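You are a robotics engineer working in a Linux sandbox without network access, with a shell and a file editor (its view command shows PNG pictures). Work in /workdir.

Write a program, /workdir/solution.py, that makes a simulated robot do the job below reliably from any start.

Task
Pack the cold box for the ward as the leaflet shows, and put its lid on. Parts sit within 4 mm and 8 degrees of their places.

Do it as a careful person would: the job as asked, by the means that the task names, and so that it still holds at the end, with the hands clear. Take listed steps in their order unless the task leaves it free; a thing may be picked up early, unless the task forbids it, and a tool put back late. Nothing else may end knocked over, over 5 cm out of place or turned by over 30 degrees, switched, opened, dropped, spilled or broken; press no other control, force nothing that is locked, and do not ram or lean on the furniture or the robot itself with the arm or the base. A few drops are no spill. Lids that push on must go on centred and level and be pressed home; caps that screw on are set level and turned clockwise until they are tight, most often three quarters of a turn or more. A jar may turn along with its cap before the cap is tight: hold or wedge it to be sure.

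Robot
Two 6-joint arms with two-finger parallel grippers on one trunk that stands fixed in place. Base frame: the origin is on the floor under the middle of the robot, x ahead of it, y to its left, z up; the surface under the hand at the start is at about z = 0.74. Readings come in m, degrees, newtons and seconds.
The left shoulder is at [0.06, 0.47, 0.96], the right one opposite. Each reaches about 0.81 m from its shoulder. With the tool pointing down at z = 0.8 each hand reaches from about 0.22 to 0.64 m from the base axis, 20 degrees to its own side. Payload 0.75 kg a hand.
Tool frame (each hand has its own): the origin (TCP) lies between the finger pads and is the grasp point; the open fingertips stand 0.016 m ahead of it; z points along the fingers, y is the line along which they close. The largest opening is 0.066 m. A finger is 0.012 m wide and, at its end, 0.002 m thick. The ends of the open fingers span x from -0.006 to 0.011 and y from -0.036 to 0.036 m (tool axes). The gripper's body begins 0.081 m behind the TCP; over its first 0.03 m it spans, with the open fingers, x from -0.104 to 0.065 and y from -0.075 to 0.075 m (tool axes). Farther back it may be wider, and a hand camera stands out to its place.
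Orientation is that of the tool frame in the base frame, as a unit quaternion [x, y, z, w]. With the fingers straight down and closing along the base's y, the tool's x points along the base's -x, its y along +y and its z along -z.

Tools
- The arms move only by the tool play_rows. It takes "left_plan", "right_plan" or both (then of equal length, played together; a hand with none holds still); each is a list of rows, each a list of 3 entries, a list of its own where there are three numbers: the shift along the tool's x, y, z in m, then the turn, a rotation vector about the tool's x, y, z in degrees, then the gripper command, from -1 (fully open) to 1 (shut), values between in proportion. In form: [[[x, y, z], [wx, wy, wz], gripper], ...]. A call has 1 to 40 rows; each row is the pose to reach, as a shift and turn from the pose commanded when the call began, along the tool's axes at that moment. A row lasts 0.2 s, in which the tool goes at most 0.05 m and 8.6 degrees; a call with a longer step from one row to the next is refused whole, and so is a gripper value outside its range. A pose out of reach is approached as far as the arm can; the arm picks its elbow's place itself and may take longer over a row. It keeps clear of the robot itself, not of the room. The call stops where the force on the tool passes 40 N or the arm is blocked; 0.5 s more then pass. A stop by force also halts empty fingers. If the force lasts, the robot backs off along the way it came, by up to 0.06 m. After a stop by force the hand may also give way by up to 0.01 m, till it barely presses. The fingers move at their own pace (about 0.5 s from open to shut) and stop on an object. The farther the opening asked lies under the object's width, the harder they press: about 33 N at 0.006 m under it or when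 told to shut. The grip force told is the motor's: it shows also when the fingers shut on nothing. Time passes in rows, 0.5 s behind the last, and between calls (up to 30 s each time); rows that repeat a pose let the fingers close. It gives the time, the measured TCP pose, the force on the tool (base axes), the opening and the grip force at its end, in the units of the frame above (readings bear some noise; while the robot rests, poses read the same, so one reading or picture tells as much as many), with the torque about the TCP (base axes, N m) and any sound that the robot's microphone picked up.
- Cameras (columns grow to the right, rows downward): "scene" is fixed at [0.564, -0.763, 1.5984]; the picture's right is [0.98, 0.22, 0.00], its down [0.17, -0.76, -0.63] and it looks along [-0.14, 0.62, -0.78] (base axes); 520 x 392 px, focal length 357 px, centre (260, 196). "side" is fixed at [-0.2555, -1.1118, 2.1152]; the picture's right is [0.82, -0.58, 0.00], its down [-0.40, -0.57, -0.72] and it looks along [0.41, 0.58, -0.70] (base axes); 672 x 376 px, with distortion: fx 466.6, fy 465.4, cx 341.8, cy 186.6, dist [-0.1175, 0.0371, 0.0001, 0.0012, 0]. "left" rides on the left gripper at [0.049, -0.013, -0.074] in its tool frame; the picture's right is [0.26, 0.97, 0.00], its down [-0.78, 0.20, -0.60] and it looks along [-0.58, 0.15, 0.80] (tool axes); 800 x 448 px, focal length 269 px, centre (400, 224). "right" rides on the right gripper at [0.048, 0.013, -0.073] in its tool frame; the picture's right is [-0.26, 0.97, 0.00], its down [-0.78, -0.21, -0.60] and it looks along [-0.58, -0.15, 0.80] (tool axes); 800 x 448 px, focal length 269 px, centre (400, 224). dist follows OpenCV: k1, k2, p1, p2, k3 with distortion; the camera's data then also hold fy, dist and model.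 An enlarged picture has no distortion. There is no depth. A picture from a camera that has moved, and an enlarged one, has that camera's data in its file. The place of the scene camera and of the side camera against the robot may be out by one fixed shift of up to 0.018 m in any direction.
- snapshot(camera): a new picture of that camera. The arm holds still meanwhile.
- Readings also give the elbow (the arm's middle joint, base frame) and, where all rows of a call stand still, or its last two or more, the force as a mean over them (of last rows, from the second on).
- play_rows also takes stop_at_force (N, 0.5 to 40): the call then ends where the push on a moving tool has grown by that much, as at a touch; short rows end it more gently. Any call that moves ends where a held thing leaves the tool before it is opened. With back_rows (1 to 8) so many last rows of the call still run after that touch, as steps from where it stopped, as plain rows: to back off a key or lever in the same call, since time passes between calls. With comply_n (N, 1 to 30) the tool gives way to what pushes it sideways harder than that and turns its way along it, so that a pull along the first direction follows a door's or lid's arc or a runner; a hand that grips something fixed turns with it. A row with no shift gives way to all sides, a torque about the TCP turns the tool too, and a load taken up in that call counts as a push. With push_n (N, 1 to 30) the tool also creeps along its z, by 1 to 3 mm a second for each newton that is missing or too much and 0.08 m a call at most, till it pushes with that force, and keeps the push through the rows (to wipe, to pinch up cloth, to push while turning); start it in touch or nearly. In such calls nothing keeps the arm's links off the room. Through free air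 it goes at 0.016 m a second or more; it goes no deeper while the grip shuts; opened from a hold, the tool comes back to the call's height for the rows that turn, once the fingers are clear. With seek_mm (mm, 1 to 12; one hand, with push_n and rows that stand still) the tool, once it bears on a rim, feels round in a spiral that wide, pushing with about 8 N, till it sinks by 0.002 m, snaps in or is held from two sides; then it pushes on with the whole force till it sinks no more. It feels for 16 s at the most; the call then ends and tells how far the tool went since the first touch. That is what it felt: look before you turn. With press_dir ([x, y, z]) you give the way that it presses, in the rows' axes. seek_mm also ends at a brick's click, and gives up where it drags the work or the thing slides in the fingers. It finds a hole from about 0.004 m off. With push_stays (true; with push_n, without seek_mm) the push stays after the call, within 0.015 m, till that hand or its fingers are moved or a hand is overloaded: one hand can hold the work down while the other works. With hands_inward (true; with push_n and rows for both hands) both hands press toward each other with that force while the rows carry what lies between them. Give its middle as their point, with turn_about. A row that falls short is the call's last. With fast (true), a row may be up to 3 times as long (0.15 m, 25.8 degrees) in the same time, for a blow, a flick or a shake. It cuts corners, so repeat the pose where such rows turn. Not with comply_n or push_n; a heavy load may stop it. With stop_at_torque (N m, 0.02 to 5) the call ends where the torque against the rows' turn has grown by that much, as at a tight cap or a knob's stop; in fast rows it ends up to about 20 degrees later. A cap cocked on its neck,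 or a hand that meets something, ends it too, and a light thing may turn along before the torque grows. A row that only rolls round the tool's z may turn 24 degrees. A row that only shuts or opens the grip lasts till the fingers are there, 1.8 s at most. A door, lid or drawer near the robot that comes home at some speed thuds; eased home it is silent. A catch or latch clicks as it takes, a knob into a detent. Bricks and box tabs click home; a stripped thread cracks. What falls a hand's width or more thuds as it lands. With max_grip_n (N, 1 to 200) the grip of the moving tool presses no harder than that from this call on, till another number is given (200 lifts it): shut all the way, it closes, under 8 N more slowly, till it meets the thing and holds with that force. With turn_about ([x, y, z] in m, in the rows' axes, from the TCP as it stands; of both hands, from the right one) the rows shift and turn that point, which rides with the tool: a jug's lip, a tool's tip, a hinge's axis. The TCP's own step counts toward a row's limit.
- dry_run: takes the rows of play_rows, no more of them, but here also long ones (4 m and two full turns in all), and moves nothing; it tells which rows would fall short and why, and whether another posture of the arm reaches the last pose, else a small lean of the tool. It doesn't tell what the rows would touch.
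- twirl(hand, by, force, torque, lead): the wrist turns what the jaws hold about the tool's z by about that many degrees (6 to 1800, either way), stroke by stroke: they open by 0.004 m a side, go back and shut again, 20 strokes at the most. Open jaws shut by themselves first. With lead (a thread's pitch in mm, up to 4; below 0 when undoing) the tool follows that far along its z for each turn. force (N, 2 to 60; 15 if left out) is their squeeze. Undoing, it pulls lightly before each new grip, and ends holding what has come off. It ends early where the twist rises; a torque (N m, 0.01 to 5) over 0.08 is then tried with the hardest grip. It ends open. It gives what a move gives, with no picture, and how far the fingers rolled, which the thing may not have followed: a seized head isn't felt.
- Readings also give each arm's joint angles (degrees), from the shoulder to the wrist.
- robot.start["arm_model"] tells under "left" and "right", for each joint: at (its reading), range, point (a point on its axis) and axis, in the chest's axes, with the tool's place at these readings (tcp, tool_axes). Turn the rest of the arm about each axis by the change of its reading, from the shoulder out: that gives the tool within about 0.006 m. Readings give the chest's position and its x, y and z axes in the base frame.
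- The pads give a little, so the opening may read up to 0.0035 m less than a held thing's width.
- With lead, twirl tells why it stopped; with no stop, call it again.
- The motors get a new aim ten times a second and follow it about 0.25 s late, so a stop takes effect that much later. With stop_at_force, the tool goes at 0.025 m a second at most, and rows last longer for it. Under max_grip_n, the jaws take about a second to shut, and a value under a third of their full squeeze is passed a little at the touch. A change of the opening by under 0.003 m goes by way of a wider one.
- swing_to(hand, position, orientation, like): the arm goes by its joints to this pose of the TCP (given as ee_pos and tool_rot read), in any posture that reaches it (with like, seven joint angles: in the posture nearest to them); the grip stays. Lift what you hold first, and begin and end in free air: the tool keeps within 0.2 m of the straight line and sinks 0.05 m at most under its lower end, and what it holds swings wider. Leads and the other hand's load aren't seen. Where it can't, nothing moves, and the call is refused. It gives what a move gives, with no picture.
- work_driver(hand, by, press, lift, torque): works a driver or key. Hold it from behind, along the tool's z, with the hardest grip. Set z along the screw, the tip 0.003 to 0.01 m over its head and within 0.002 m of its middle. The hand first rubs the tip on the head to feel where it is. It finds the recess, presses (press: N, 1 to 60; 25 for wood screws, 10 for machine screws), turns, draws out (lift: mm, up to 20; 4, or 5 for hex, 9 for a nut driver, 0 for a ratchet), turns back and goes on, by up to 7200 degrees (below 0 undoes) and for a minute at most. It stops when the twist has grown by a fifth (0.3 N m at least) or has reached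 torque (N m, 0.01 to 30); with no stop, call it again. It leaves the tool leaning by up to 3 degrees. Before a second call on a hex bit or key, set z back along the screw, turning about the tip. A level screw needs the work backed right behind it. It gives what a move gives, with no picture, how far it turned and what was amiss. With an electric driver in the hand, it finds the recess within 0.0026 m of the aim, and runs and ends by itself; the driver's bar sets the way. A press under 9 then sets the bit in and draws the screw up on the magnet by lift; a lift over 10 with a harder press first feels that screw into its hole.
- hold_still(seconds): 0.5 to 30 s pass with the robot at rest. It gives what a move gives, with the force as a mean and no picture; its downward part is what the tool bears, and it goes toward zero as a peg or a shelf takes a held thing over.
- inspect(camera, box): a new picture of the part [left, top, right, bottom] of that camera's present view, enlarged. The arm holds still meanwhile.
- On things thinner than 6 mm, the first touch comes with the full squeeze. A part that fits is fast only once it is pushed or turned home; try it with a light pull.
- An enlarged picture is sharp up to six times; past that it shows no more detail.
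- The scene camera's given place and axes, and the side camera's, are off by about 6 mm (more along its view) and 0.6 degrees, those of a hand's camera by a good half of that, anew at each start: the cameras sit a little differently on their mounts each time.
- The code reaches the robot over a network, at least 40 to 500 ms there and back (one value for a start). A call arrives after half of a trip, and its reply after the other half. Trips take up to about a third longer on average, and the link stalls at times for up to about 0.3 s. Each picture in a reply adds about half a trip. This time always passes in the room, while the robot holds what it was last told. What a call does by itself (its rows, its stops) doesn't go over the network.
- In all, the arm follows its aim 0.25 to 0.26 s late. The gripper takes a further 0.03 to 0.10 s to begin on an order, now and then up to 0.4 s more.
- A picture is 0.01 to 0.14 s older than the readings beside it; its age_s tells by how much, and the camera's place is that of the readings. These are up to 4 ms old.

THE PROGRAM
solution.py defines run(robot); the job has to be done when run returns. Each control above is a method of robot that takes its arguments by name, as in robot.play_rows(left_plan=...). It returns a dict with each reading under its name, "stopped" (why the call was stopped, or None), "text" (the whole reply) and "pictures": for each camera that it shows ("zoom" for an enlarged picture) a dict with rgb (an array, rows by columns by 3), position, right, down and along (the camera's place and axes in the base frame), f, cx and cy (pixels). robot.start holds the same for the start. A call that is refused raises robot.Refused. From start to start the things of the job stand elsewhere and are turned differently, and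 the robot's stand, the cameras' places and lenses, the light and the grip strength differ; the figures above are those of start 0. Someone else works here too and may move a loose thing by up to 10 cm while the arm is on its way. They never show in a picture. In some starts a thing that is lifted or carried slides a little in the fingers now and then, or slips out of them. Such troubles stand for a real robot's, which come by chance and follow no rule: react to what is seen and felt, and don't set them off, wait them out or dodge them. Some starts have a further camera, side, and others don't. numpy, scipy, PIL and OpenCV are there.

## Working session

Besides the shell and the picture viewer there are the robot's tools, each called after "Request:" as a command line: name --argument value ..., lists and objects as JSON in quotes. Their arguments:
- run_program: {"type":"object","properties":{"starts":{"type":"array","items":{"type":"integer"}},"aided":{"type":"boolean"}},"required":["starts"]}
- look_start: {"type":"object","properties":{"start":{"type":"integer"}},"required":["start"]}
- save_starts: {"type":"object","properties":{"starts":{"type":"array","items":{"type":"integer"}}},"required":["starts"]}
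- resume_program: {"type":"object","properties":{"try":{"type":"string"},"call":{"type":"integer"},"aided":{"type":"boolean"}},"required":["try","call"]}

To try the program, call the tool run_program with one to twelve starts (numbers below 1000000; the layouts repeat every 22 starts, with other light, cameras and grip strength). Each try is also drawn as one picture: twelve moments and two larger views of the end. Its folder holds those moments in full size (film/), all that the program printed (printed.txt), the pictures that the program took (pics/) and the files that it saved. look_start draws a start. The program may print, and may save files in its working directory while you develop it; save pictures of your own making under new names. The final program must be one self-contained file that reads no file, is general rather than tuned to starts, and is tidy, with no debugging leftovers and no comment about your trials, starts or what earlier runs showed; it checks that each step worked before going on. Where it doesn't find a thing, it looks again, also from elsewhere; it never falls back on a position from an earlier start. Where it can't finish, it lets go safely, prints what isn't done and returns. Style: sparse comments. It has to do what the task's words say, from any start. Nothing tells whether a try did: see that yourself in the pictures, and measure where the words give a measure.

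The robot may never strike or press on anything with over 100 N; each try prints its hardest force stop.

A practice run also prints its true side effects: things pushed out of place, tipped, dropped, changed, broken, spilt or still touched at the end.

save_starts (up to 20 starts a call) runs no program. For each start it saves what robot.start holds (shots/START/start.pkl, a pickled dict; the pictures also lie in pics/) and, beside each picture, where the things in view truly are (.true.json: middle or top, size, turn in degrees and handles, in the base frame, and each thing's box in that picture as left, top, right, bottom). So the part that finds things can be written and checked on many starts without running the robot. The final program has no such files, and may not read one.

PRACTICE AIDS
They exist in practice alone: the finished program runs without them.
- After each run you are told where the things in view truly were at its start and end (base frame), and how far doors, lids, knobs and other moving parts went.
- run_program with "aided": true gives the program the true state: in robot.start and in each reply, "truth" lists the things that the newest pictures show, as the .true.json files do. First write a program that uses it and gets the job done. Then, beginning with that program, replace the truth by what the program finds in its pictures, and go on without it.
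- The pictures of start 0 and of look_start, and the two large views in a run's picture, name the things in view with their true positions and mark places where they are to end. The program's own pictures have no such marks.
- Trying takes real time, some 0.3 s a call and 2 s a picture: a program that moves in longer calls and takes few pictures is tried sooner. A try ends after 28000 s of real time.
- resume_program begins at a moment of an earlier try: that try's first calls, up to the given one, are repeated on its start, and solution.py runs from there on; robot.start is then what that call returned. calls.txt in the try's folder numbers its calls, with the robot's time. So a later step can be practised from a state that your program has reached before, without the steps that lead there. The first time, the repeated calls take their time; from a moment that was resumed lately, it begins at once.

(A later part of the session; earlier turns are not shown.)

```bash
cd /workdir && cat src/d_arm.py
```

```text
# ---------------------------------------------------------------- the arms

UPPER, FOREARM, HAND = np.array([0.06, 0.0, 0.3]), 0.3, 0.1998
BEND = np.degrees(np.arctan2(UPPER[0], UPPER[2]))
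JOINTS = "zyyzyz"
LONGEST = 0.602
PLATE = (0.157, 0.82)

# What may differ between the read and the true arm: joint zeros, give under load, and the hand's seat.
DOUBTS = np.array([0.7, 1.0, 1.0, 3.0, 3.0, 3.0] + [1.0, 1.0, 1.5, 1.5] + [0.004] * 3 + [0.008] * 3)

# How far a held part may have slid and swung, the drops and swings from which it is sought, and the trust in what is found.
LOAD_DOUBTS = [(0.0008, 0.5, 0.004, [0], [0], 1.0), (0.002, 1.5, 0.007, [0], [0], 0.9),
               (0.008, 10, 0.014, [0], [0, -12, 12, -27, 27], 0.7), (0.008, 10, 0.01, [0.01, 0.02], [0, -15, 15, -30, 30], 0.6)]


class Stuck(Exception):
    pass


class Slipped(Exception):
    pass


def links(shoulder, q):
    """Frames behind each joint, and the tool's."""
    T, out = pose(shoulder), []
    for i, step in enumerate([(0, 0, 0), UPPER, (0, 0, 0), (0, 0, FOREARM), (0, 0, 0), (0, 0, HAND)]):
        T = T @ rot(JOINTS[i], q[..., i])
        out.append(T)
        T = T @ pose(step)
    return out + [T]


def joints(shoulder, T):
    """Joint angles for tool poses, drawn in where they lie too far out, and how far that is."""
    w = T[..., :3, 3] - HAND * T[..., :3, 2] - shoulder
    r, z, a = np.hypot(w[..., 0], w[..., 1]), w[..., 2], norm(UPPER)
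    short = np.maximum(r - np.sqrt(np.maximum(LONGEST ** 2 - z * z, 0.01)), 0)
    r = r - short
    e = np.arccos(np.clip((r * r + z * z - a * a - FOREARM ** 2) / (2 * a * FOREARM), -1, 1))
    lean = np.arctan2(r, z) - np.arctan2(FOREARM * np.sin(e), a + FOREARM * np.cos(e))
    turn, lean, e = np.degrees([np.arctan2(w[..., 1], w[..., 0]), lean, e])
    M = rot("y", -lean - e) @ rot("z", -turn) @ T
    wrist = np.degrees([np.arctan2(M[..., 1, 2], M[..., 0, 2]), np.arccos(np.clip(M[..., 2, 2], -1, 1)),
                        np.arctan2(M[..., 2, 1], -M[..., 2, 0])])
    return np.stack([turn, lean - BEND, e + BEND, *wrist], -1), short


def strain(q, short):
    """How awkward postures are; infinite where they will not do."""
    lean, elbow, roll, pitch, spin = q[..., 1], q[..., 2], np.abs(q[..., 3]), q[..., 4], np.abs(q[..., 5])
    cost = ((np.maximum(55 - elbow, 0) / 18) ** 2 + (np.maximum(42 - pitch, 0) / 14) ** 2 + (roll / 70) ** 2
            + (spin / 200) ** 2 + (np.maximum(spin - 145, 0) / 15) ** 2 + (np.maximum(pitch - 105, 0) / 10) ** 2
            + (np.maximum(lean - 60, 0) / 4) ** 2 + (np.maximum(40 - elbow, 0) / 6) ** 2)
    fine = ((short == 0) & (np.abs(q[..., 0]) < 115) & (lean < 74) & (elbow < 141) & (roll < 130)
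            & (pitch > 14) & (pitch < 120) & (spin < 166))
    return np.where(fine, cost, np.inf)


def off_plate(T):
    """How far the hand keeps from the front and top of the robot's own base plate."""
    return norm(np.maximum(xf(T, HAND_CORNERS)[..., ::2] - PLATE, 0), axis=-1).min(-1)


def loads(q):
    """Gravity's lever on shoulder, elbow, forearm and wrist, about 1 at the most."""
    angles = np.radians([q[..., 1] + BEND, q[..., 1] + q[..., 2], q[..., 3], q[..., 4]])
    (s1, s2, s3, s4), (_, c2, c3, c4) = np.sin(angles), np.cos(angles)
    out = s2 * c4 + c2 * c3 * s4
    return np.stack([0.62 * s1 + 0.42 * s2 + 0.07 * out, 0.9 * s2 + 0.15 * out, -s2 * s3 * s4, s2 * c3 * c4 + c2 * s4], -1)


def ease(n):
    t = np.arange(1, n + 1) / n
    return t * t * (3 - 2 * t)


class Arm:
    def __init__(self, robot, side):
        start = robot.start
        self.robot, self.side, self.sign = robot, side, 1 if side == "left" else -1
        self.shoulder = np.add(start["chest position"], start["arm_model"][side]["point"][1])
        self.errors = np.zeros(len(DOUBTS))
        self.held = self.hold = self.hold_seen = self.hold_width = None
        self.read(start)
        self.aperture = self.opening
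        self.given_mount = inv(self.nominal(self.q)) @ camera_pose(start["pictures"][side])
        self.mount = self.given_mount
        self.lens = View(start["pictures"][side])
        self.home = self.solve(self.station(0.34, 0.5, 1.02, -90, -10))[0]
        self.play = np.zeros(6)
        self.aim = self.nominal(self.order(self.q, self.play))

    def nominal(self, q):
        return links(self.shoulder, q)[-1]

    def station(self, x, y, z, yaw, pitch):
        """A tool pose given for the left arm, mirrored for the right."""
        return at(x, y * self.sign, z, yaw * self.sign) @ DOWN @ rot("y", -pitch)

    def body(self, q=None):
        """Centres of balls of about 0.03 m that fill the forearm and the hand."""
        frames = links(self.shoulder, self.q if q is None else q)
        forearm = [(0, 0, z) for z in np.arange(0, FOREARM + 0.01, 0.05)]
        return np.concatenate([xf(frames[2], forearm), xf(frames[-1], HAND_BALLS)], -2)

    def read(self, reply):
        T = pose(reply[self.side + "_ee_pos"], Rotation.from_quat(reply[self.side + "_tool_rot"]).as_matrix())
        self.settle(T)
        self.opening = reply[self.side + "_grip_width"]

    def settle(self, T):
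        self.q = joints(self.shoulder, T)[0]
        self.overreach = T[:3, 3] - self.nominal(self.q)[:3, 3]

    def flex(self, q):
        out = self.errors[:6] + 0 * q
        out[..., 1:5] += self.errors[6:10] * loads(q)
        return out

    @property
    def seat(self):
        return pose(self.errors[10:13], expm(self.errors[13:16]))

    def true(self, q):
        return self.nominal(q + self.flex(q)) @ self.seat

    @property
    def tool(self):
        return shifted(self.true(self.q), self.overreach)

    def solve(self, T):
        """Joint readings at which the tool truly has these poses, and by how much they are out of reach."""
        bent, short = joints(self.shoulder, T @ inv(self.seat))
        return bent - self.flex(bent - self.flex(bent)), short

    def strain(self, T):
        room = off_plate(T)
        return np.where(room < 0.032, np.inf, strain(*self.solve(T)) + (np.maximum(0.055 - room, 0) / 0.015) ** 2)

    def friction(self, q):
        """Sag and dead band of each joint, in degrees."""
        load = loads(q)[..., :1]
        return (load * [0, 1.45, 0, 0, 0, 0] + [0, 0, 0.45, 0, 0, 0],
                load * [0, 0.9, 0, 0, 0, 0] + [0.19, 0, 0.29, 0.05, 0.04, 0.13])

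    def order(self, q, play):
        sag, band = self.friction(q)
        return q - sag + band * play

    def send(self, poses, **options):
        D = inv(self.aim) @ np.array(poses)
        turns = Rotation.from_matrix(D[:, :3, :3]).as_rotvec(degrees=True)
        grip = float(np.clip(1 - self.aperture / 0.033, -1, 1))
        rows = [[d[:3, 3].tolist(), w.tolist(), grip] for d, w in zip(D, turns)]
        reply = self.robot.play_rows(**{self.side + "_plan": rows}, **options)
        self.read(reply)
        self.aim = poses[-1]
        if reply["stopped"] or options:
            self.forget_aim()
        if self.held is not None and self.aperture == 0 and (self.opening < 0.005 or reply[self.side + "_finger_force"] < 3):
            raise Slipped
        return reply

    def forget_aim(self):
        self.play = np.zeros(6)
        self.aim = self.nominal(self.order(self.q, self.play))

    def follow(self, path, touching=False):
        """Goes through these joint readings, leading each joint by its dead band. False if stopped on the way."""
        before, last, play, poses = self.q, self.q, self.play, [self.aim]
        for q in path:
            play = np.clip(play + (q - last) / 0.08, -1, 1)
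            T, last, A = self.nominal(self.order(q, play)), q, poses[-1]
            n = int(max(np.divide(gap(A, T), (0.048, 8.3)))) + 1
            poses += [blend(A, T, (k + 1) / n) for k in range(n)]
        poses = poses[1:]
        while poses:
            n = next((k for k, T in enumerate(poses[:40]) if gap(T, self.aim)[1] > 170), 40)
            if self.send(poses[:n])["stopped"]:
                return False
            poses = poses[n:]
        self.play = play
        if not touching:
            sag, band = self.friction(self.q)
            left = np.clip((self.order(last, play) - self.q + sag) / band, -1, 1)
            self.play = np.where(((self.q - before) * play > 0.3) & (np.abs(play) == 1), play, left)
            self.aim = self.nominal(self.order(self.q, self.play))
        return True

    def line(self, goal, step=0.012, touching=False, lead=1.0):
        """A straight line of the true tool, at about this many m a row; all but the height is done after a share lead of it."""
        start = self.tool
        t = ease(int(max(np.divide(gap(start, goal), (step, 250 * step)))) + 2)
        poses = np.array([blend(start, goal, min(s / lead, 1)) for s in t])
        poses[:, 2, 3] = start[2, 3] + t * (goal[2, 3] - start[2, 3])
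        return self.trace(poses, touching)

    def trace(self, poses, touching=False):
        return self.follow(np.unwrap(np.vstack([self.q, self.solve(poses)[0]]), period=360, axis=0)[1:], touching)

    def relax(self):
        """Takes the command back to where the arm has come to rest, so that it no longer presses."""
        A, B = self.aim, self.nominal(self.order(self.q, 0))
        n = int(max(np.divide(gap(A, B), (0.01, 4)))) + 1
        self.send([blend(A, B, t) for t in ease(n)])
        self.forget_aim()

    def press(self, force, seconds, **options):
        down = inv(self.nominal(self.q))[:3, :3] @ -UP
        return self.send([self.aim] * int(5 * seconds), push_n=force, press_dir=down.tolist(), **options)

    def reach(self, goal):
        """Like line, with a correction; False if the hand is held up on the way."""
        for _ in range(2):
            if not self.line(goal, 0.008) or gap(self.tool, goal)[0] > 0.012:
                self.relax()
                return False
            if norm((self.tool - goal)[:3, 3] * [1, 1, 0.5]) < 0.0015:
                break
        return gap(self.tool, goal)[0] < 0.007

    def swing(self, stations):
        """Goes by the joints through these postures."""
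        Q = np.vstack([self.q, stations])
        fine = np.vstack([a + np.linspace(0, 1, 12, endpoint=False)[:, None] * (b - a) for a, b in zip(Q, Q[1:])] + [Q[-1]])
        T = self.nominal(fine)
        steps = [max(np.divide(gap(A, B), (0.042, 7.6))) for A, B in zip(T, T[1:])]
        run = np.concatenate([[0], np.cumsum(np.maximum(steps, np.abs(np.diff(fine, axis=0)).max(1) / 12) + 1e-9)])
        n = int(run[-1]) + 4
        speed = np.cumsum(np.minimum(np.minimum(np.arange(1, n + 1) / 2, (np.arange(n, 0, -1) / 4) ** 1.5), 1))
        return self.follow(np.stack([np.interp(speed / speed[-1] * run[-1], run, x) for x in fine.T], 1))

    def grip(self, aperture):
        self.aperture = float(np.clip(aperture, 0, 0.066))
        self.send([self.aim] * 3)

    def solids(self, grow=0.0):
        return moved(self.tool, finger_solids(self.opening) + [planes(C) for C in BODY], grow)

    def picture(self):
        pic = self.robot.snapshot(camera=self.side)["pictures"][self.side]
        self.settle(camera_pose(pic) @ inv(self.given_mount))
        view = View(pic, self.tool @ self.mount)
        view.arm, view.q, view.opening = self, self.q, self.opening
        self.place(view)
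        return view

    def preview(self, q, solids=()):
        """The camera as it would stand at this posture, with these solids about."""
        self.lens.q, self.lens.opening = q, self.opening
        self.place(self.lens)
        self.lens.blockers += solids
        if self.held is not None:
            self.lens.blockers += moved(self.true(q) @ self.hold, self.held.kind.solids, 0.004)
        return self.lens

    def place(self, view):
        """Sets a picture's pose by the present calibration."""
        T = self.true(view.q)
        view.T, view.blockers = T @ self.mount, moved(T, finger_solids(view.opening), 0.002)

    def see_load(self, view, others):
        """Measures how the held part sits in the hand; False if the picture does not show it there."""
        kind, tool = self.held.kind, self.true(view.q)
        T, pinch, steady = tool @ self.hold, xf(tool, PINCH), abs(view.opening - self.hold_width) < 0.002
        axes = np.array([np.cross(tool[:3, 1], T[:3, 2]), tool[:3, 1], T[:3, 2]])
        down = unit(axes[1] * axes[1, 2] - UP)
        lever = np.kron(np.eye(2), axes)
        lever[:3, 3:] = np.cross(pinch - xf(T, kind.centre), axes)
        best, most, self.hold_seen = None, 0, self.hold_seen and steady
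        for slide, swing, doubt, drops, angles, trust in LOAD_DOUBTS[not self.hold_seen:]:
            doubts = [slide, 0.0006, slide, *np.radians([0.8, swing, 2 * swing if kind.round else 0.8])]
            info = lever.T @ np.diag(1 / np.square(doubts)) @ lever
            for drop, angle in itertools.product(drops, angles):
                swung = pose(pinch, expm(np.radians(angle) * axes[1])) @ pose(drop * down - pinch) @ T
                F = fit([view], kind, swung, info, others, doubt)
                gaps = distance(xf(inv(F.T) @ tool, hand_points(view.opening + 0.004)), kind.slabs)
                if best is None or trust * (F.merit + 20) > most and -0.003 < gaps.min() < 0.008:
                    best, most = F, trust * (F.merit + 20)
            if best.good(0.8, 15) or best.total < 20 and steady:
                break
        if DEBUG: DEBUG("load", self, view, best)
        if best.good(0.6, 15) or best.good(0.45, 100):
            self.hold, self.hold_seen, self.hold_width = inv(tool) @ best.T, True, view.opening
            return True
        return best.total < 20 and steady

    def find_fingers(self, views):
        """Corrects the camera's mount by where its pictures show the fingertips."""
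        seen = [View({"rgb": v.rgb, "f": v.f, "cx": v.c[0] + 0.5, "cy": v.c[1] + 0.5}, self.given_mount) for v in views]
        tips, info = fingertips(views[0].opening), spread(0.006, 0.006, 0.2, 0.2)
        for far in (0.008, 0.015):
            guesses = [fit(seen[:2], tips, pose(d), info, doubt=0.005, prior=np.eye(4))
                       for d in itertools.product((-far, 0, far), (-far, 0, far), (-0.6 * far, 0.6 * far))]
            F = fit(seen, tips, best_of(guesses).T, info, doubt=0.002, prior=np.eye(4))
            if DEBUG: DEBUG("fingers", F.count, F.share, F.T[:3, 3])
            if F.good(0.5, 40):
                self.mount = inv(F.T) @ self.given_mount
            if F.good(0.7, 40):
                return


class Calibration:
    """Learns the arms' errors from pictures of the box, which stands level on the table."""

    def __init__(self, arms):
        self.arms, self.places, self.sightings = arms, [], []
        self.box_moved()

    def box_moved(self):
        self.fresh = True

    @property
    def box(self):
        x, y, yaw = self.places[-1]
        return at(x, y, TABLE, np.degrees(yaw))

    def add(self, view, F):
        if self.fresh:
            self.places.append(np.array([*F.T[:2, 3], np.radians(yaw_of(F.T))]))
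            self.fresh = False
        k = len(self.places) - 1
        if any(s[0] is view.arm and s[2] == k and np.abs(s[1] - view.q).max() < 7 for s in self.sightings):
            return
        lever = np.eye(6)
        lever[:3, 3:] = np.cross(np.eye(3), view.eye - xf(F.T, BOX.centre)).T
        doubt = lever @ np.linalg.inv(F.info + spread(1, 1, 90, 90)) @ lever.T + np.linalg.inv(spread(0.0012, 0.0012, 0.3, 0.3))
        turn = 180 * (abs(wrap(yaw_of(F.T) - np.degrees(self.places[k][2]))) > 90)
        self.sightings.append((view.arm, view.q, k, rot("z", turn) @ inv(F.T) @ view.T, np.linalg.inv(np.linalg.cholesky(doubt))))
        self.solve()

    def solve(self):
        m = len(DOUBTS)
        weights = np.concatenate([1 / DOUBTS ** 2] * 2 + [np.full(3 * len(self.places), 1e-3)])
        for step in range(4):
            H = np.diag(weights)
            g = -weights * np.concatenate([a.errors for a in self.arms] + [np.zeros(3 * len(self.places))])
            for arm, q, k, camera, whiten in self.sightings:
                frames = np.array(links(arm.shoulder, q + arm.flex(q)))
                tool, (x, y, yaw) = frames[-1] @ arm.seat, self.places[k]
                model, seen = tool @ arm.mount, at(x, y, TABLE, np.degrees(yaw)) @ camera
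                p, R = model[:3, 3], tool[:3, :3].T
                axes = np.array([T[:3, "xyz".index(a)] for T, a in zip(frames, JOINTS)])
                own = np.radians(np.hstack([np.cross(axes, p - frames[:6, :3, 3]), axes]))
                hand = np.block([[R, 0 * R], [np.cross(R, p - tool[:3, 3]), R]])
                J, i = np.zeros((6, len(H))), m * self.arms.index(arm)
                J[:, i:i + m] = np.vstack([own, own[1:5] * loads(q)[:, None], hand]).T
                J[:, 2 * m + 3 * k:2 * m + 3 * k + 3] = -np.vstack([np.eye(6)[:2], [y - p[1], p[0] - x, 0, 0, 0, 1]]).T
                J, r = whiten @ J, whiten @ np.concatenate([seen[:3, 3] - p, logm(seen[:3, :3] @ model[:3, :3].T)])
                w = 1 / (1 + r @ r / 20) if step else 1.0
                H, g = H + w * J.T @ J, g + w * J.T @ r
            d = np.linalg.solve(H, g)
            for i, arm in enumerate(self.arms):
                arm.errors = arm.errors + d[m * i:m * i + m]
            self.places = list(np.array(self.places) + d[2 * m:].reshape(-1, 3))
```

```bash
cd /workdir && cat src/c_parts.py; cat dev/rec.py; cat /tmp/t3.py /tmp/t4.py
```

```text
# ---------------------------------------------------------------- the hand and the parts

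DOWN = rot("y", 180)
PINCH = np.array([0.002, 0, 0.005])
TIPS = np.array([(-0.0045, 0, 0.015), (0.0095, 0, 0.015)])
BODY = [corners((-0.033, -0.077, -0.102), (0.033, 0.077, -0.074)),
        corners((0.03, -0.036, -0.115), (0.067, 0.036, -0.066)),
        corners((-0.104, -0.026, -0.138), (-0.033, 0.026, -0.092)),
        corners((-0.036, -0.036, -0.24), (0.036, 0.036, -0.1))]
BODY_POINTS = np.vstack([lattice(C, n) for C, n in zip(BODY, [(4, 9, 2), (3, 4, 3), (4, 3, 3), (3, 3, 5)])])
HAND_BALLS = ([(0, 0, -0.01), (0, 0, -0.15), (0.045, 0, -0.09), (-0.078, 0, -0.115)]
              + [(0, y, z) for y in (-0.05, 0, 0.05) for z in (-0.05, -0.09)])
WEDGE = np.array([p for x0, x1 in ((-0.021, -0.001), (0.018, 0.0086)) for y0, y1 in ((0.003, -0.0008), (0.0235, 0.0006))
                  for p in ((x0, y0, -0.037), (x1, y1, 0.0145))])
KNUCKLE = corners((-0.027, 0.003, -0.078), (0.022, 0.0265, -0.036))
LUMP = np.array([(0.018 + x, y, z - 0.049) for x, z, _ in ring(0.0115, 0, 8) for y in (0.004, 0.0265)])
FINGER_POINTS = np.vstack([lattice(WEDGE, (4, 2, 9)), TIPS, TIPS - (0, 0, 0.004), lattice(KNUCKLE, (4, 3, 3)), LUMP])


def both_fingers(P, opening):
    return [(P + [0, opening / 2, 0]) * [1, side, 1] for side in (1, -1)]


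HAND_CORNERS = np.vstack(BODY[:3] + both_fingers(TIPS, 0.066))


def finger_solids(opening):
    return [planes(P) for C in (WEDGE, KNUCKLE, LUMP) for P in both_fingers(C, opening)]


def hand_points(opening):
    return np.vstack(both_fingers(FINGER_POINTS, opening) + [BODY_POINTS])


def fingertips(opening):
    edges = [Edge(P, "black", keep=lambda P, _: P[:, 2] > -0.012) for P in both_fingers(np.array(
        [(x, y, 0.014) for x in (-0.00095, 0.0086) for y in (-0.00075, 0.00045)]
        + [(-0.0124, 0.0022, -0.02), (0.0141, 0.0022, -0.02), (-0.015, 0.0161, -0.02), (0.0151, 0.0161, -0.02)]), opening)]
    return Shape(edges, [], (0, 0, 0))


class Kind(Shape):
    """A part's looks and bulk, and how it is held. Its frame has the origin in the middle of its foot."""

    def __init__(self, name, count, edges, slabs, markers, paint, turns, spots, lowest, pitches, lying=()):
        self.slabs = np.array([s + (0.0,) * (7 - len(s)) for s in slabs])
        outlines = [prism(*s, n=3) for s in self.slabs]
        self.points = np.unique(np.vstack(outlines).round(4), axis=0)
        self.foot = self.points[self.points[:, 2] == 0]
        self.height, self.radius = self.points[:, 2].max(), norm(self.points[:, :2], axis=1).max()
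        self.skin = np.vstack([lattice(corners(P.min(0), P.max(0)), 2 + (np.ptp(P, axis=0) / 0.02).astype(int))
                               for P in outlines])
        super().__init__(edges, [planes(P) for P in outlines], (0, 0, 0.7 * self.height))
        self.name, self.count, self.markers, self.paint, self.turns = name, count, markers.split(), paint, turns
        self.rests = [np.eye(4)] + [at(0, 0, z) @ rot(axis, angle) @ at(0, 0, -self.height / 2) for z, axis, angle in lying]
        self.widths = np.array([width for _, width in spots])
        self.pitches, self.round = np.asarray(pitches, float), len(spots) > 16
        G = np.array([T for T, _ in spots])[:, None] @ DOWN @ rot("y", -self.pitches) @ pose(-PINCH)
        from_below = np.interp(np.abs(self.pitches), (105, 112, 127, 135), (0, 0.02, 0.023, 0.029))
        lift = np.maximum(lowest - xf(G, TIPS)[..., 2].min(-1), 0) - from_below
        way = np.where(np.abs(self.pitches[:, None]) < 40, G[..., :3, 2], UP)
        self.grasps = shifted(G, way * lift[..., None] / way[..., 2:])
        usable = [[distance(xf(g, hand_points(w + 0.012)), self.slabs).min() > 0.001 for g in row]
                  for row, w in zip(self.grasps, self.widths)]
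        self.effort = np.where(usable, (G[..., 2, 1] / 0.09) ** 2, np.inf)

    def levelled(self, T):
        """The nearest pose in which the part rests on level ground."""
        up = T[2, :3]
        down = unit(up * [1, 1, 0]) if self.turns > 2 and abs(up[2]) < 0.7 else np.sign(up) * (np.abs(up) == np.abs(up).max())
        return turned(T, self.centre, down, UP)

    def squared(self, hold, point):
        """A pose in the hand after the pads have centred the part at this point of it."""
        across = hold[1, :3]
        hold = turned(hold, point, unit(across * [1, 1, 0] if self.round else np.rint(across * [1, 1, 0])), np.array([0.0, 1, 0]))
        return shifted(hold, xf(hold, point) * [0, -1, 0])


def around(z, width, step):
    return [(at(0, 0, z, a), width) for a in range(0, 360, step)]


def outward(n=40):
    return ring(1.0, 0.0, n)


TILTS, ALL_TILTS = np.arange(-52.5, 53, 7.5), np.arange(-135, 136, 7.5)
RIM, FLOOR, RIBS, FOAM, SOCKET, PLUG = 0.1, 0.016, 0.068, 0.0298, 0.022, 0.008
HOLES, SLOT = [(0.03, 0.03), (-0.03, 0.03), (-0.03, -0.03)], (0.03, -0.03)
SHELL = np.vstack([subdivided(rounded(0.106, 0.076, 0.014, z))[0] for z in (0, RIM)])
PACK_BODY = filleted(0.0098, 0.057, 0, 0.0566, 0.005, 0.0046)
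LOGGER_BODY = filleted(0.015, 0.006, 0, 0.06, 0.0029, 0.0022)
FOAM_BODY = prism(0.0625, 0.0585, 0, FOAM, 0.0078)
POST = np.vstack([drum(0.0079, FOAM, 0.0705), ring(0.0064, 0.072)])
PACK_CAP = np.vstack([drum(0.0084, 0.0566, 0.0715), ring(0.0074, 0.0725)])
VIAL_CAP = np.vstack([drum(0.011, 0.055, 0.0573), ring(0.0103, 0.058)])
HANDLE = np.vstack([prism(0.0358, 0.0083, 0.0435, 0.0455), prism(0.0353, 0.0078, 0.045, 0.046),
                    prism(0.0342, 0.0065, 0.0222, 0.04)])


def clear_of_label(P, sight):
    """Seen along its wall, the edge of the label would pass for the wall's foot."""
    return (P[:, 2] > 0.002) | (P[:, 1] > -0.07) | (np.abs(sight[:, 1]) > 0.3)


def insert_edges(faint):
    return ([Edge(rounded(0.01924, 0.0086, 0.0024, 0.03, *SLOT), "yellow", None, UP, line=True),
             Edge(FOAM_BODY, "foam", extra=faint), Edge(POST, "white", "foam", extra=faint)]
            + [Edge(ring(0.016, FOAM, 40, *xy), "foam", "foam", UP, shade=-1, extra=faint) for xy in HOLES])


BOX = Kind(
    "cold box", 1,
    [Edge(SHELL, "blue", keep=clear_of_label), Edge(rounded(0.0921, 0.0622, 0.0002, RIM)[::-1], "blue", "grey", UP)],
    [(0.008, 0.062, 0, RIM, 0, x, 0) for x in (-0.098, 0.098)] + [(0.092, 0.008, 0, RIM, 0, 0, y) for y in (-0.068, 0.068)]
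    + [(0.008, 0.008, 0, RIM, 0.008, x, y) for x in (-0.096, 0.096) for y in (-0.066, 0.066)] + [(0.09, 0.06, 0, FLOOR)],
    "blue", [(SHELL, 1), (rounded(0.092, 0.062, 0.001, RIM), 0)], 2,
    [(at(x, y, 0.086, a), 0.016) for x in (-0.04, 0, 0.04) for y in (-0.068, 0.068) for a in (0, 180)]
    + [(at(x, 0, 0.086, a), 0.016) for x in (-0.098, 0.098) for a in (90, 270)], 0.076, np.arange(-30, 31, 7.5))
PACK = Kind(
    "cool pack", 2,
    [Edge(PACK_BODY, "glossy cyan", keep=lambda P, _: P[:, 2] > 0.045, glossy=True),
     Edge(PACK_BODY, "glossy cyan", keep=lambda P, _: P[:, 2] <= 0.045, glossy=True, extra=True),
     Edge(PACK_CAP, "grey", "glossy cyan|board", extra=True)]
    + [Edge(PACK_CAP, "grey", "grey", shade=s, extra=True) for s in (1, -1)],
    [(0.0099, 0.057, 0, 0.0566, 0.005), (0.0084, 0.0084, 0.0566, 0.074, 0.0084)],
    "cyan", [(PACK_BODY, 1), (PACK_CAP, 0)], 2, around(0.066, 0.0168, 15), 0.0585, np.arange(-105, 106, 7.5),
    [(0.01, "y", 90), (0.057, "x", 90)])
INSERT = Kind(
    "vial insert", 1, insert_edges(False),
    [(0.0625, 0.0585, 0, FOAM, 0.0078), (0.0079, 0.0079, FOAM, 0.072, 0.0079)],
    "dark foam", [(FOAM_BODY, 1), (POST, 0), (rounded(0.02, 0.012, 0.002, FOAM, 0.03, -0.034), 0)], 1,
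    around(0.057, 0.0158, 15), 0.04, TILTS)
VIAL = Kind(
    "vial", 3,
    [Edge(VIAL_CAP, "orange"), Edge(ring(0.0151, 0.0262), "orange", "grey", outward(), extra=True),
     Edge(ring(0.0151, 0.0363)[::-1], "orange", "grey", outward()[::-1], extra=True)],
    [(0.015, 0.015, 0, 0.042, 0.015), (0.0103, 0.0103, 0.042, 0.058, 0.0103)],
    "orange", [(drum(0.015, 0, 0.026), 0), (drum(0.015, 0.026, 0.036), 1), (drum(0.015, 0.036, 0.042), 0), (VIAL_CAP, 1)], 24,
    around(0.036, 0.03, 15), SOCKET + 0.003, ALL_TILTS, [(0.015, "y", 90)])
LOGGER = Kind(
    "logger", 1, [Edge(LOGGER_BODY, "yellow|pale yellow")], [(0.015, 0.006, 0, 0.06, 0.0029)], "yellow", [(LOGGER_BODY, 1)], 2,
    [(at(0, 0, 0.046, a), 0.03 if a % 180 else 0.012) for a in range(0, 360, 90)], SOCKET + 0.008, ALL_TILTS,
    [(0.006, "x", -90), (0.015, "y", 90)])
LID = Kind(
    "lid", 1,
    [Edge(rounded(0.106, 0.076, 0.014, 0.0222), "white", None, UP, shade=1), Edge(HANDLE, "blue"),
     Edge(prism(0.106, 0.076, 0.0085, 0.0222, 0.014), "grey", "board|blue", extra=True)],
    [(0.106, 0.076, PLUG, 0.0222, 0.014), (0.0342, 0.0065, 0.0222, 0.046), (0.088, 0.058, 0, PLUG)],
    "blue", [(HANDLE, 1)], 2,
    [(T @ rot("x", a), w) for T, w in around(0.035, 0.014, 180) for a in (0, -7, 7, -14, 14)], 0.026, np.arange(-37.5, 38, 7.5))
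PACKED_INSERT = Shape(insert_edges(True), INSERT.solids, INSERT.centre)
KINDS = [BOX, LID, INSERT, PACK, VIAL, LOGGER]
TOPS = {PACK: ("glossy cyan", lattice(corners((-0.004, -0.048, 0.0566), (0.004, 0.048, 0.0566)), (2, 12, 1))),
        VIAL: ("orange", ring(0.007, 0.058, 12)),
        LOGGER: ("yellow", lattice(corners((-0.011, -0.003, 0.06), (0.011, 0.003, 0.06)), (6, 2, 1)))}
DISPLAY = np.array([[[(x, 0, z) for x in np.linspace(-0.008, 0.008, 5)] for z in rows]
                    for rows in ((0.042, 0.051), (0.009, 0.036))])
PRINT = np.array([[[(0, side * y, band + z) for y in np.linspace(0.028, 0.0385, 8)]
                   for side in (1, -1) for z in np.linspace(0, 0.008, 4)] for band in (0.033, 0.0156)])
FACES = {LOGGER: (0.06, np.array([0, 0.006, 0]), DISPLAY), PACK: (0.0566, np.array([0.0098, 0, 0]), PRINT)}


class Part:
    def __init__(self, kind, T):
        self.kind, self.T = kind, T
        self.seat = self.in_box = self.seen = None
        self.misses = np.zeros(kind.effort.shape)

    @property
    def centre(self):
        return xf(self.T, (0, 0, self.kind.height / 2))

    def solids(self, grow=0.0):
        return moved(self.T, self.kind.solids, grow)


# ---------------------------------------------------------------- finding parts

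def in_work_area(P):
    return (P[..., 0] > 0.2) & (P[..., 0] < 0.8) & (np.abs(P[..., 1]) < 0.8)


def open_pixels(view, z, others):
    """Where the picture shows the work area at this height with nothing known in front of it."""
    w, h = view.size // 5
    uv = (np.stack(np.meshgrid(np.arange(w), np.arange(h)), -1).reshape(-1, 2) + 0.5) * view.size / (w, h) - 0.5
    P = view.on_plane(uv, z)
    ok = in_work_area(P)
    ok[ok] = ~hidden(view.eye, P[ok], view.blockers + list(others))
    return cv2.resize(ok.reshape(h, w).astype(np.float32), tuple(view.size), interpolation=cv2.INTER_LINEAR) > 0.9


def match(view, kind, signed, poses):
    """Slides each pose till its painted silhouette covers the kind's colour; gives (score, pose), best first."""
    uv = np.vstack([view.project(xf(T, P)) for T in poses[::2] for P, _ in kind.paint])
    middle, half = (uv.min(0) + uv.max(0)) / 2, min(np.ptp(uv, axis=0).max() / 2, 500)
    k = min(1.0, 20 / half)
    n, slide = int(2 * half * k) + 10, int(0.7 * half * k) + 2
    origin = middle * k - n / 2
    small = cv2.resize(signed, None, fx=k, fy=k, interpolation=cv2.INTER_AREA)
    shift = np.c_[np.eye(2), slide - origin - (k - 1) / 2]
    window = cv2.warpAffine(small, shift, (n + 2 * slide,) * 2)
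    out = []
    for T in poses:
        paint = np.zeros((n, n), np.uint8)
        for P, value in kind.paint[::1 if xf(inv(T), view.eye)[2] > 0.03 else -1]:
            outline = np.clip(view.project(xf(T, P)) * k - origin, -500, 500)
            cv2.fillConvexPoly(paint, cv2.convexHull((outline * 16).astype(np.int32)), value, shift=4)
        template = 2.0 * paint.astype(np.float32) - cv2.dilate(paint, np.ones((7, 7)))
        scores = cv2.matchTemplate(window, template, cv2.TM_CCORR) / max(np.abs(template).sum(), 1)
        _, score, _, place = cv2.minMaxLoc(scores)
        c = xf(T, kind.centre)
        out.append((score, shifted(T, view.on_plane(view.project(c) + (np.array(place) - slide) / k, c[2]) - c)))
    return sorted(out, key=lambda x: -x[0])


def blobs(view, kind, others, z):
    """Patches of a kind's colour that are about its size: where they are, and a map that is positive on them.
    A pack's patch is given a second time, filled out, since glare may whiten much of its face."""
    free = open_pixels(view, z - 0.01, others)
    size = np.prod(np.sort(np.ptp(next(P for P, value in kind.paint if value), axis=0))[1:])
    for marker in kind.markers:
        signed = (2 * view.colour(marker) - 1) * free
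        mask = cv2.morphologyEx((signed > 0).astype(np.uint8), cv2.MORPH_CLOSE, np.ones((3, 3)))
        _, labels, stats, centres = cv2.connectedComponentsWithStats(mask)
        for i in 1 + np.argsort(-stats[1:, 4])[:10]:
            p = view.on_plane(centres[i], z)
            if stats[i, 4] >= 25 and 0.08 < stats[i, 4] * (view.depth(p) / view.f) ** 2 / size < 6:
                yield p, signed
                if kind is PACK:
                    hull = cv2.convexHull(cv2.findNonZero(np.uint8(labels == i)))
                    yield view.on_plane(cv2.minAreaRect(hull)[0], z), cv2.fillConvexPoly(signed.copy(), hull, 1.0)


def spot(view, kind, others=(), level=TABLE + 0.003, tilt=2.5, fallen=False):
    """Fits of the parts of one kind that a picture shows, apart from the solids known; fallen ones may stand on edge."""
    info, found = spread(0.02, 0.002 * tilt, tilt, 10), []
    for p, signed in blobs(view, kind, others, level + kind.height / 2):
        if any(norm(xf(F.T, kind.centre) - p) < kind.radius + 0.02 and (kind is not PACK or F.share > 0.8) for F in found):
            continue
        for _ in range(3 if kind is BOX else 1):
            poses = [at(p[0], p[1], level, yaw) @ rest for rest in kind.rests[:2 + fallen]
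                     for yaw in range(0, 360 // (kind.turns if rest is kind.rests[0] else 1), 15)]
            guesses = match(view, kind, signed, poses)
            p = guesses[0][1][:3, 3]
        tried, fits = [], []
        for score, T in guesses:
            if score > max(0.25, guesses[0][0] - 0.2) and len(tried) < 4 and all(gap(T, U)[1] > 40 for U in tried):
                tried.append(T)
                fits.append(fit([view], kind, T, info, others, 0.003 + 0.15 * kind.radius))
        fits = [F for F in fits if F.good(0.55, 8 + kind.radius * view.f / view.depth(p) / 3)]
        if fits:
            found.append(best_of(fits))
    return found


import pickle, time, traceback
LOG, NOTES, REC, LIMIT = [], [], [], 700
NAMES={'cold box':BOX,'cool pack':PACK,'insulin vial':VIAL,'temperature logger':LOGGER,'vial insert':INSERT,'cold box lid':LID}
STATES=[]
OUT=open('debug.txt','w')
def say(*a):
    print('%3d'%REC[0].n,*a,file=OUT,flush=True)
def six(D):
    return '[%s mm %s deg]'%(' '.join('%.1f'%x for x in D[:3,3]*1e3),' '.join('%.1f'%x for x in np.degrees(logm(D[:3,:3]))))
def truth_rel(kind,near):
    """true foot of the part nearest to a point, in the box frame"""
    tr=getattr(REC[0],'truth_',None) or []
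    b=[t for t in tr if t['name']=='cold box']; c=[t for t in tr if NAMES.get(t['name']) is kind]
    if not b or not c: return ''
    t=min(c,key=lambda t:norm(np.subtract(t['centre'],near))); B=at(*b[0]['centre'][:2],TABLE,b[0]['yaw'])
    return 'TRUE centre in box %s yaw %d tilt %d'%((xf(inv(B),t['centre'])*1e3).round(0),wrap(t['yaw']-b[0]['yaw']),t['tilt'])
def DEBUG(what,*a):
    job=REC[1] if len(REC)>1 else None
    if what in('load','box','part'):
        arm,view,F=a[:3]; kind=arm.held.kind if what=='load' else BOX if what=='box' else a[3].kind
        NOTES.append(dict(n=REC[0].n,what=what,kind=kind.name,T=F.T,cam=view.T,count=F.count,share=F.share,opening=view.opening,tool=arm.true(view.q)))
        if what=='load': say('   load',F.count,'%.2f'%F.share,six(inv(arm.hold)@inv(arm.true(view.q))@F.T),'open %.1f'%(view.opening*1e3))
        elif what=='box':
            if F.count: say('   box',F.count,'%.2f'%F.share,six(inv(job.scene.box.T)@F.T))
        elif F.count and norm(a[3].centre-view.eye)<.2: say('   part',kind.name,F.count,'%.2f'%F.share,six(inv(a[3].T)@F.T))
    elif what=='watch':
        view,lid,box,arm=a
        for k,F in((arm.held.kind,lid),(BOX,box)): NOTES.append(dict(n=REC[0].n,what=what,kind=k.name,T=F.T,cam=view.T,count=F.count,share=F.share,opening=view.opening,tool=view.arm.true(view.q)))
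        say('   watch',lid.count,'%.2f'%lid.share,box.count,'%.2f'%box.share,six(inv(box.T)@lid.T),'corr',((inv(box.T)@lid.T-inv(job.scene.box.T)@arm.tool@arm.hold)[:3,3]*1e3).round(1))
    elif what=='move':
        m=a[0];k=m.part.kind
        say('MOVE',k.name,m.arm.side,'at',m.part.centre.round(3),'a%d p%d c%.1f'%(m.index[0],k.pitches[m.index[1]],m.cost),'' if m.target is None else '> %s tilt %d yaw %d'%(m.target[:2,3].round(2),tilt_of(m.target),yaw_of(m.target)),'t=%.0f'%REC[0].t)
    elif what=='boxplan':
        f,fixed=a; say('BOXPLAN',None if f is None else '%s > %s yaw %d, in way %s'%(f[0].arm.side,f[0].target[:2,3].round(2),yaw_of(f[0].target),[p.kind.name for p in f[1]]),'fixed',[p.kind.name for p in fixed])
        STATES.append(dict(n=REC[0].n,parts=[(p.kind.name,p.T.copy(),p.misses.copy(),p.seat and job.plan.seats.index(p.seat),p.in_box) for p in job.scene.parts],bare=job.scene.bare.copy(),errors=[x.errors for x in job.arms],q=[x.q for x in job.arms]))
        pickle.dump(STATES,open('states.pkl','wb'))
    elif what=='grasp': say('  grasp err',six(inv(a[1])@a[0].tool))
    elif what=='down': say('  down',six(inv(a[1])@a[0].tool@a[0].hold))
    elif what=='miss':
        way,aside,why=a; arm=way.arm; B=inv(job.scene.box.T); goal=B@way.place(0,aside); T=B@arm.tool@arm.hold; D=T@inv(goal); D[:3,3]=T[:3,3]-goal[:3,3]
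        say('  ',why,six(D),'%.1f'%(way.miss(aside)[0]*1e3),truth_rel(arm.held.kind,xf(arm.tool@arm.hold,(0,0,arm.held.kind.height/2))) if LOG[-1]['call']=='snapshot' else '')
    elif what=='seated':
        p,view=a; T=p.in_box; e=p.seat.error(T)
        say(' SEATED',p.kind.name,p.seen is view,(xf(T,(0,0,p.kind.height/2))*1e3).round(1),'err %.1f mm %.1f deg'%(e[0]*1e3,e[1]),truth_rel(p.kind,p.centre))
    else: say(what,*a)


class Recorder:
    truth_ = None
    t = 0

    def __init__(self, robot):
        self.robot, self.start, self.Refused, self.n = robot, robot.start, robot.Refused, 0
        REC.append(self)
        self.keep("start", {}, robot.start)

    def keep(self, name, args, r):
        d = {k: v for k, v in r.items() if k not in ("pictures",)}
        d["pictures"] = {c: {k: v for k, v in p.items() if k != "rgb"} for c, p in r.get("pictures", {}).items()}
        LOG.append(dict(call=name, n=self.n, args=args, reply=d, wall=time.time()))
        if "t" in r: self.t = r["t"]
        if r.get("truth"): self.truth_ = r["truth"]
        if r.get("stopped"): say("   STOPPED", r["stopped"])
        for l in r.get('text','').split('\n'):
            if any(w in l for w in('sound','heard','click','thud','seek','push')): say('   TEXT',l[:200])

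    def __getattr__(self, name):
        f = getattr(self.robot, name)

        def call(**args):
            if self.n > LIMIT: raise RuntimeError('call budget')
            r = f(**args)
            self.n += 1
            self.keep(name, args, r)
            return r
        return call


real_run, real_init = run, Job.__init__
def init(self, robot):
    real_init(self, robot); REC.append(self)
Job.__init__ = init


def run(robot):
    np.set_printoptions(precision=4, suppress=True, linewidth=170)
    try:
        real_run(Recorder(robot))
    except Exception:
        print(traceback.format_exc()[-300:]); say(traceback.format_exc())
    finally:
        print('calls',REC[0].n,'t %.0f'%REC[0].t,'cpu %.0f'%time.process_time())
        pickle.dump(LOG, open("log.pkl", "wb")); pickle.dump(NOTES, open("notes.pkl", "wb"))
import os; os.environ['OMP_NUM_THREADS']=os.environ['OPENBLAS_NUM_THREADS']='1'
exec(open('/workdir/tools/state.py').read())
import time
S,P=load('035_start364')
lid=S.of(LID)[0]; seat=P.seats[-1]
for s in P.seats[:-1]:
    p=[p for p in S.of(s.kind) if p.seat is None][0]; p.seat=s; s.part=p; p.in_box=s.place
def sig(view,arm):
    T=raised(arm.tool@arm.hold,-.02); B=S.box.T
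    return 1e3*np.sqrt(looseness(view,BOX,B,moved(T,LID.solids,.008))+looseness(view,LID,T,moved(B,BOX.solids)))
def pts(arm,zs,n): return np.vstack([xf(S.box.T, np.vstack([rounded(0.109, 0.079, 0.014, z, n=n) for z in zs])),xf(arm.tool @ arm.hold, LID.skin[::len(LID.skin) // 24])])
def old(h,arm,zs=(0,RIM),n=2):
    p=pts(arm,zs,n); return P.viewpoint([h],p,.31,slant=45,flaw=lambda v:16*(1-v.sees(p).mean()))[1]
def new(h,arm,z,span,w=2.5):
    return P.viewpoint([h],xf(S.box.T,[(0,0,z)]),span,without=[S.box],slant=45,flaw=lambda v:w*sig(v,arm))[1]
V={'old':old,'v1':lambda h,a:old(h,a,(0,0,RIM/2),4),'n.07/.31':lambda h,a:new(h,a,.07,.31),'n.05/.31':lambda h,a:new(h,a,.05,.31),'n.07/.28':lambda h,a:new(h,a,.07,.28),'n.05/.28':lambda h,a:new(h,a,.05,.28),'n.05/.34':lambda h,a:new(h,a,.05,.34)}
res={k:[] for k in V}; ts={k:0 for k in V}
for x,y,yaw in [(x,y,yaw) for x,y in((.305,0),(.34,.04),(.34,-.04)) for yaw in(-94,-110,-80,-135,-165,13,40)]:
    S.put_box(at(x,y,TABLE,yaw))
    for arm in S.arms[1:]:
        helper=S.arms[arm is S.arms[0]]; helper.q=helper.home; helper.held=None
        c=seat.ease.copy(); ok=np.isfinite(c); c[ok]+=posture(arm,S.box.T@seat.T@LID.grasps[ok],seat.rise); i=np.unravel_index(c.argmin(),c.shape)
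        arm.held,arm.hold=lid,inv(LID.grasps[i]); arm.q=arm.solve(raised(S.box.T@seat.T@LID.grasps[i],seat.rise))[0]; arm.opening=.013
        row=[]
        for k,f in V.items():
            t=time.time(); q=f(helper,arm); ts[k]+=time.time()-t; r=9 if q is None else sig(helper.preview(q,arm.solids(.012)),arm); res[k].append(r); row.append('%s %.1f'%(k,r))
        print(x,y,yaw,'  '.join(row))
for k in V: print(k,'max %.1f mean %.2f'%(np.max(res[k]),np.mean(res[k])),'%.2f s'%(ts[k]/len(res[k])))
import os; os.environ['OMP_NUM_THREADS']=os.environ['OPENBLAS_NUM_THREADS']='1'
exec(open('/workdir/tools/dbg.py').read())
def lastview(run):
    L=load(run); N=pickle.load(open(f'/workdir/runs/{run}/notes.pkl','rb'))
    lid=[n for n in N if n['kind']=='lid' and n['what']=='part'][-1]
    box=[n for n in N if n['kind']=='cold box' and n['n']==lid['n']][-1]
    e=[e for e in L if e['n']==lid['n']][0]; p=dict(list(e['reply']['pictures'].values())[0]); p['rgb']=cv2.imread(p['file'])[...,::-1]
    v=View(p,box['cam']); v.blockers=moved(box['tool'],finger_solids(box['opening']),.002)
    cam=e['args']['camera']; o='left' if cam=='right' else 'right'
    return v,box,lid
if __name__=='__main__':
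  for run in sys.argv[1:]:
    run=os.path.basename(run)
    try: v,box,lid=lastview(run)
    except Exception as ex: continue
    B=box['T']; out=[]
    seat=B@at(0,0,RIM-PLUG)
    for d in [(0,0,0)]+list(ring(.012,.004,6)):
        F=fit([v],LID,seat@pose(d),spread(.008,.004,3,4),moved(B,BOX.solids),.007)
        out.append(F)
    def s(F):
        D=inv(seat)@F.T; z=xf(D,LID.foot)[:,2]
        return '%3d %.2f xy %5.1f %5.1f z %4.1f top %4.1f'%(F.count,F.share,*D[:2,3]*1e3,z.mean()*1e3,z.max()*1e3)
    az=xf(inv(B),v.eye)
    print(run[-3:],'az %4d'%np.degrees(np.arctan2(az[1],az[0])),'box %3d %.2f'%(box['count'],box['share']),'|',s(out[0]),'| best',s(best_of(out)))
```

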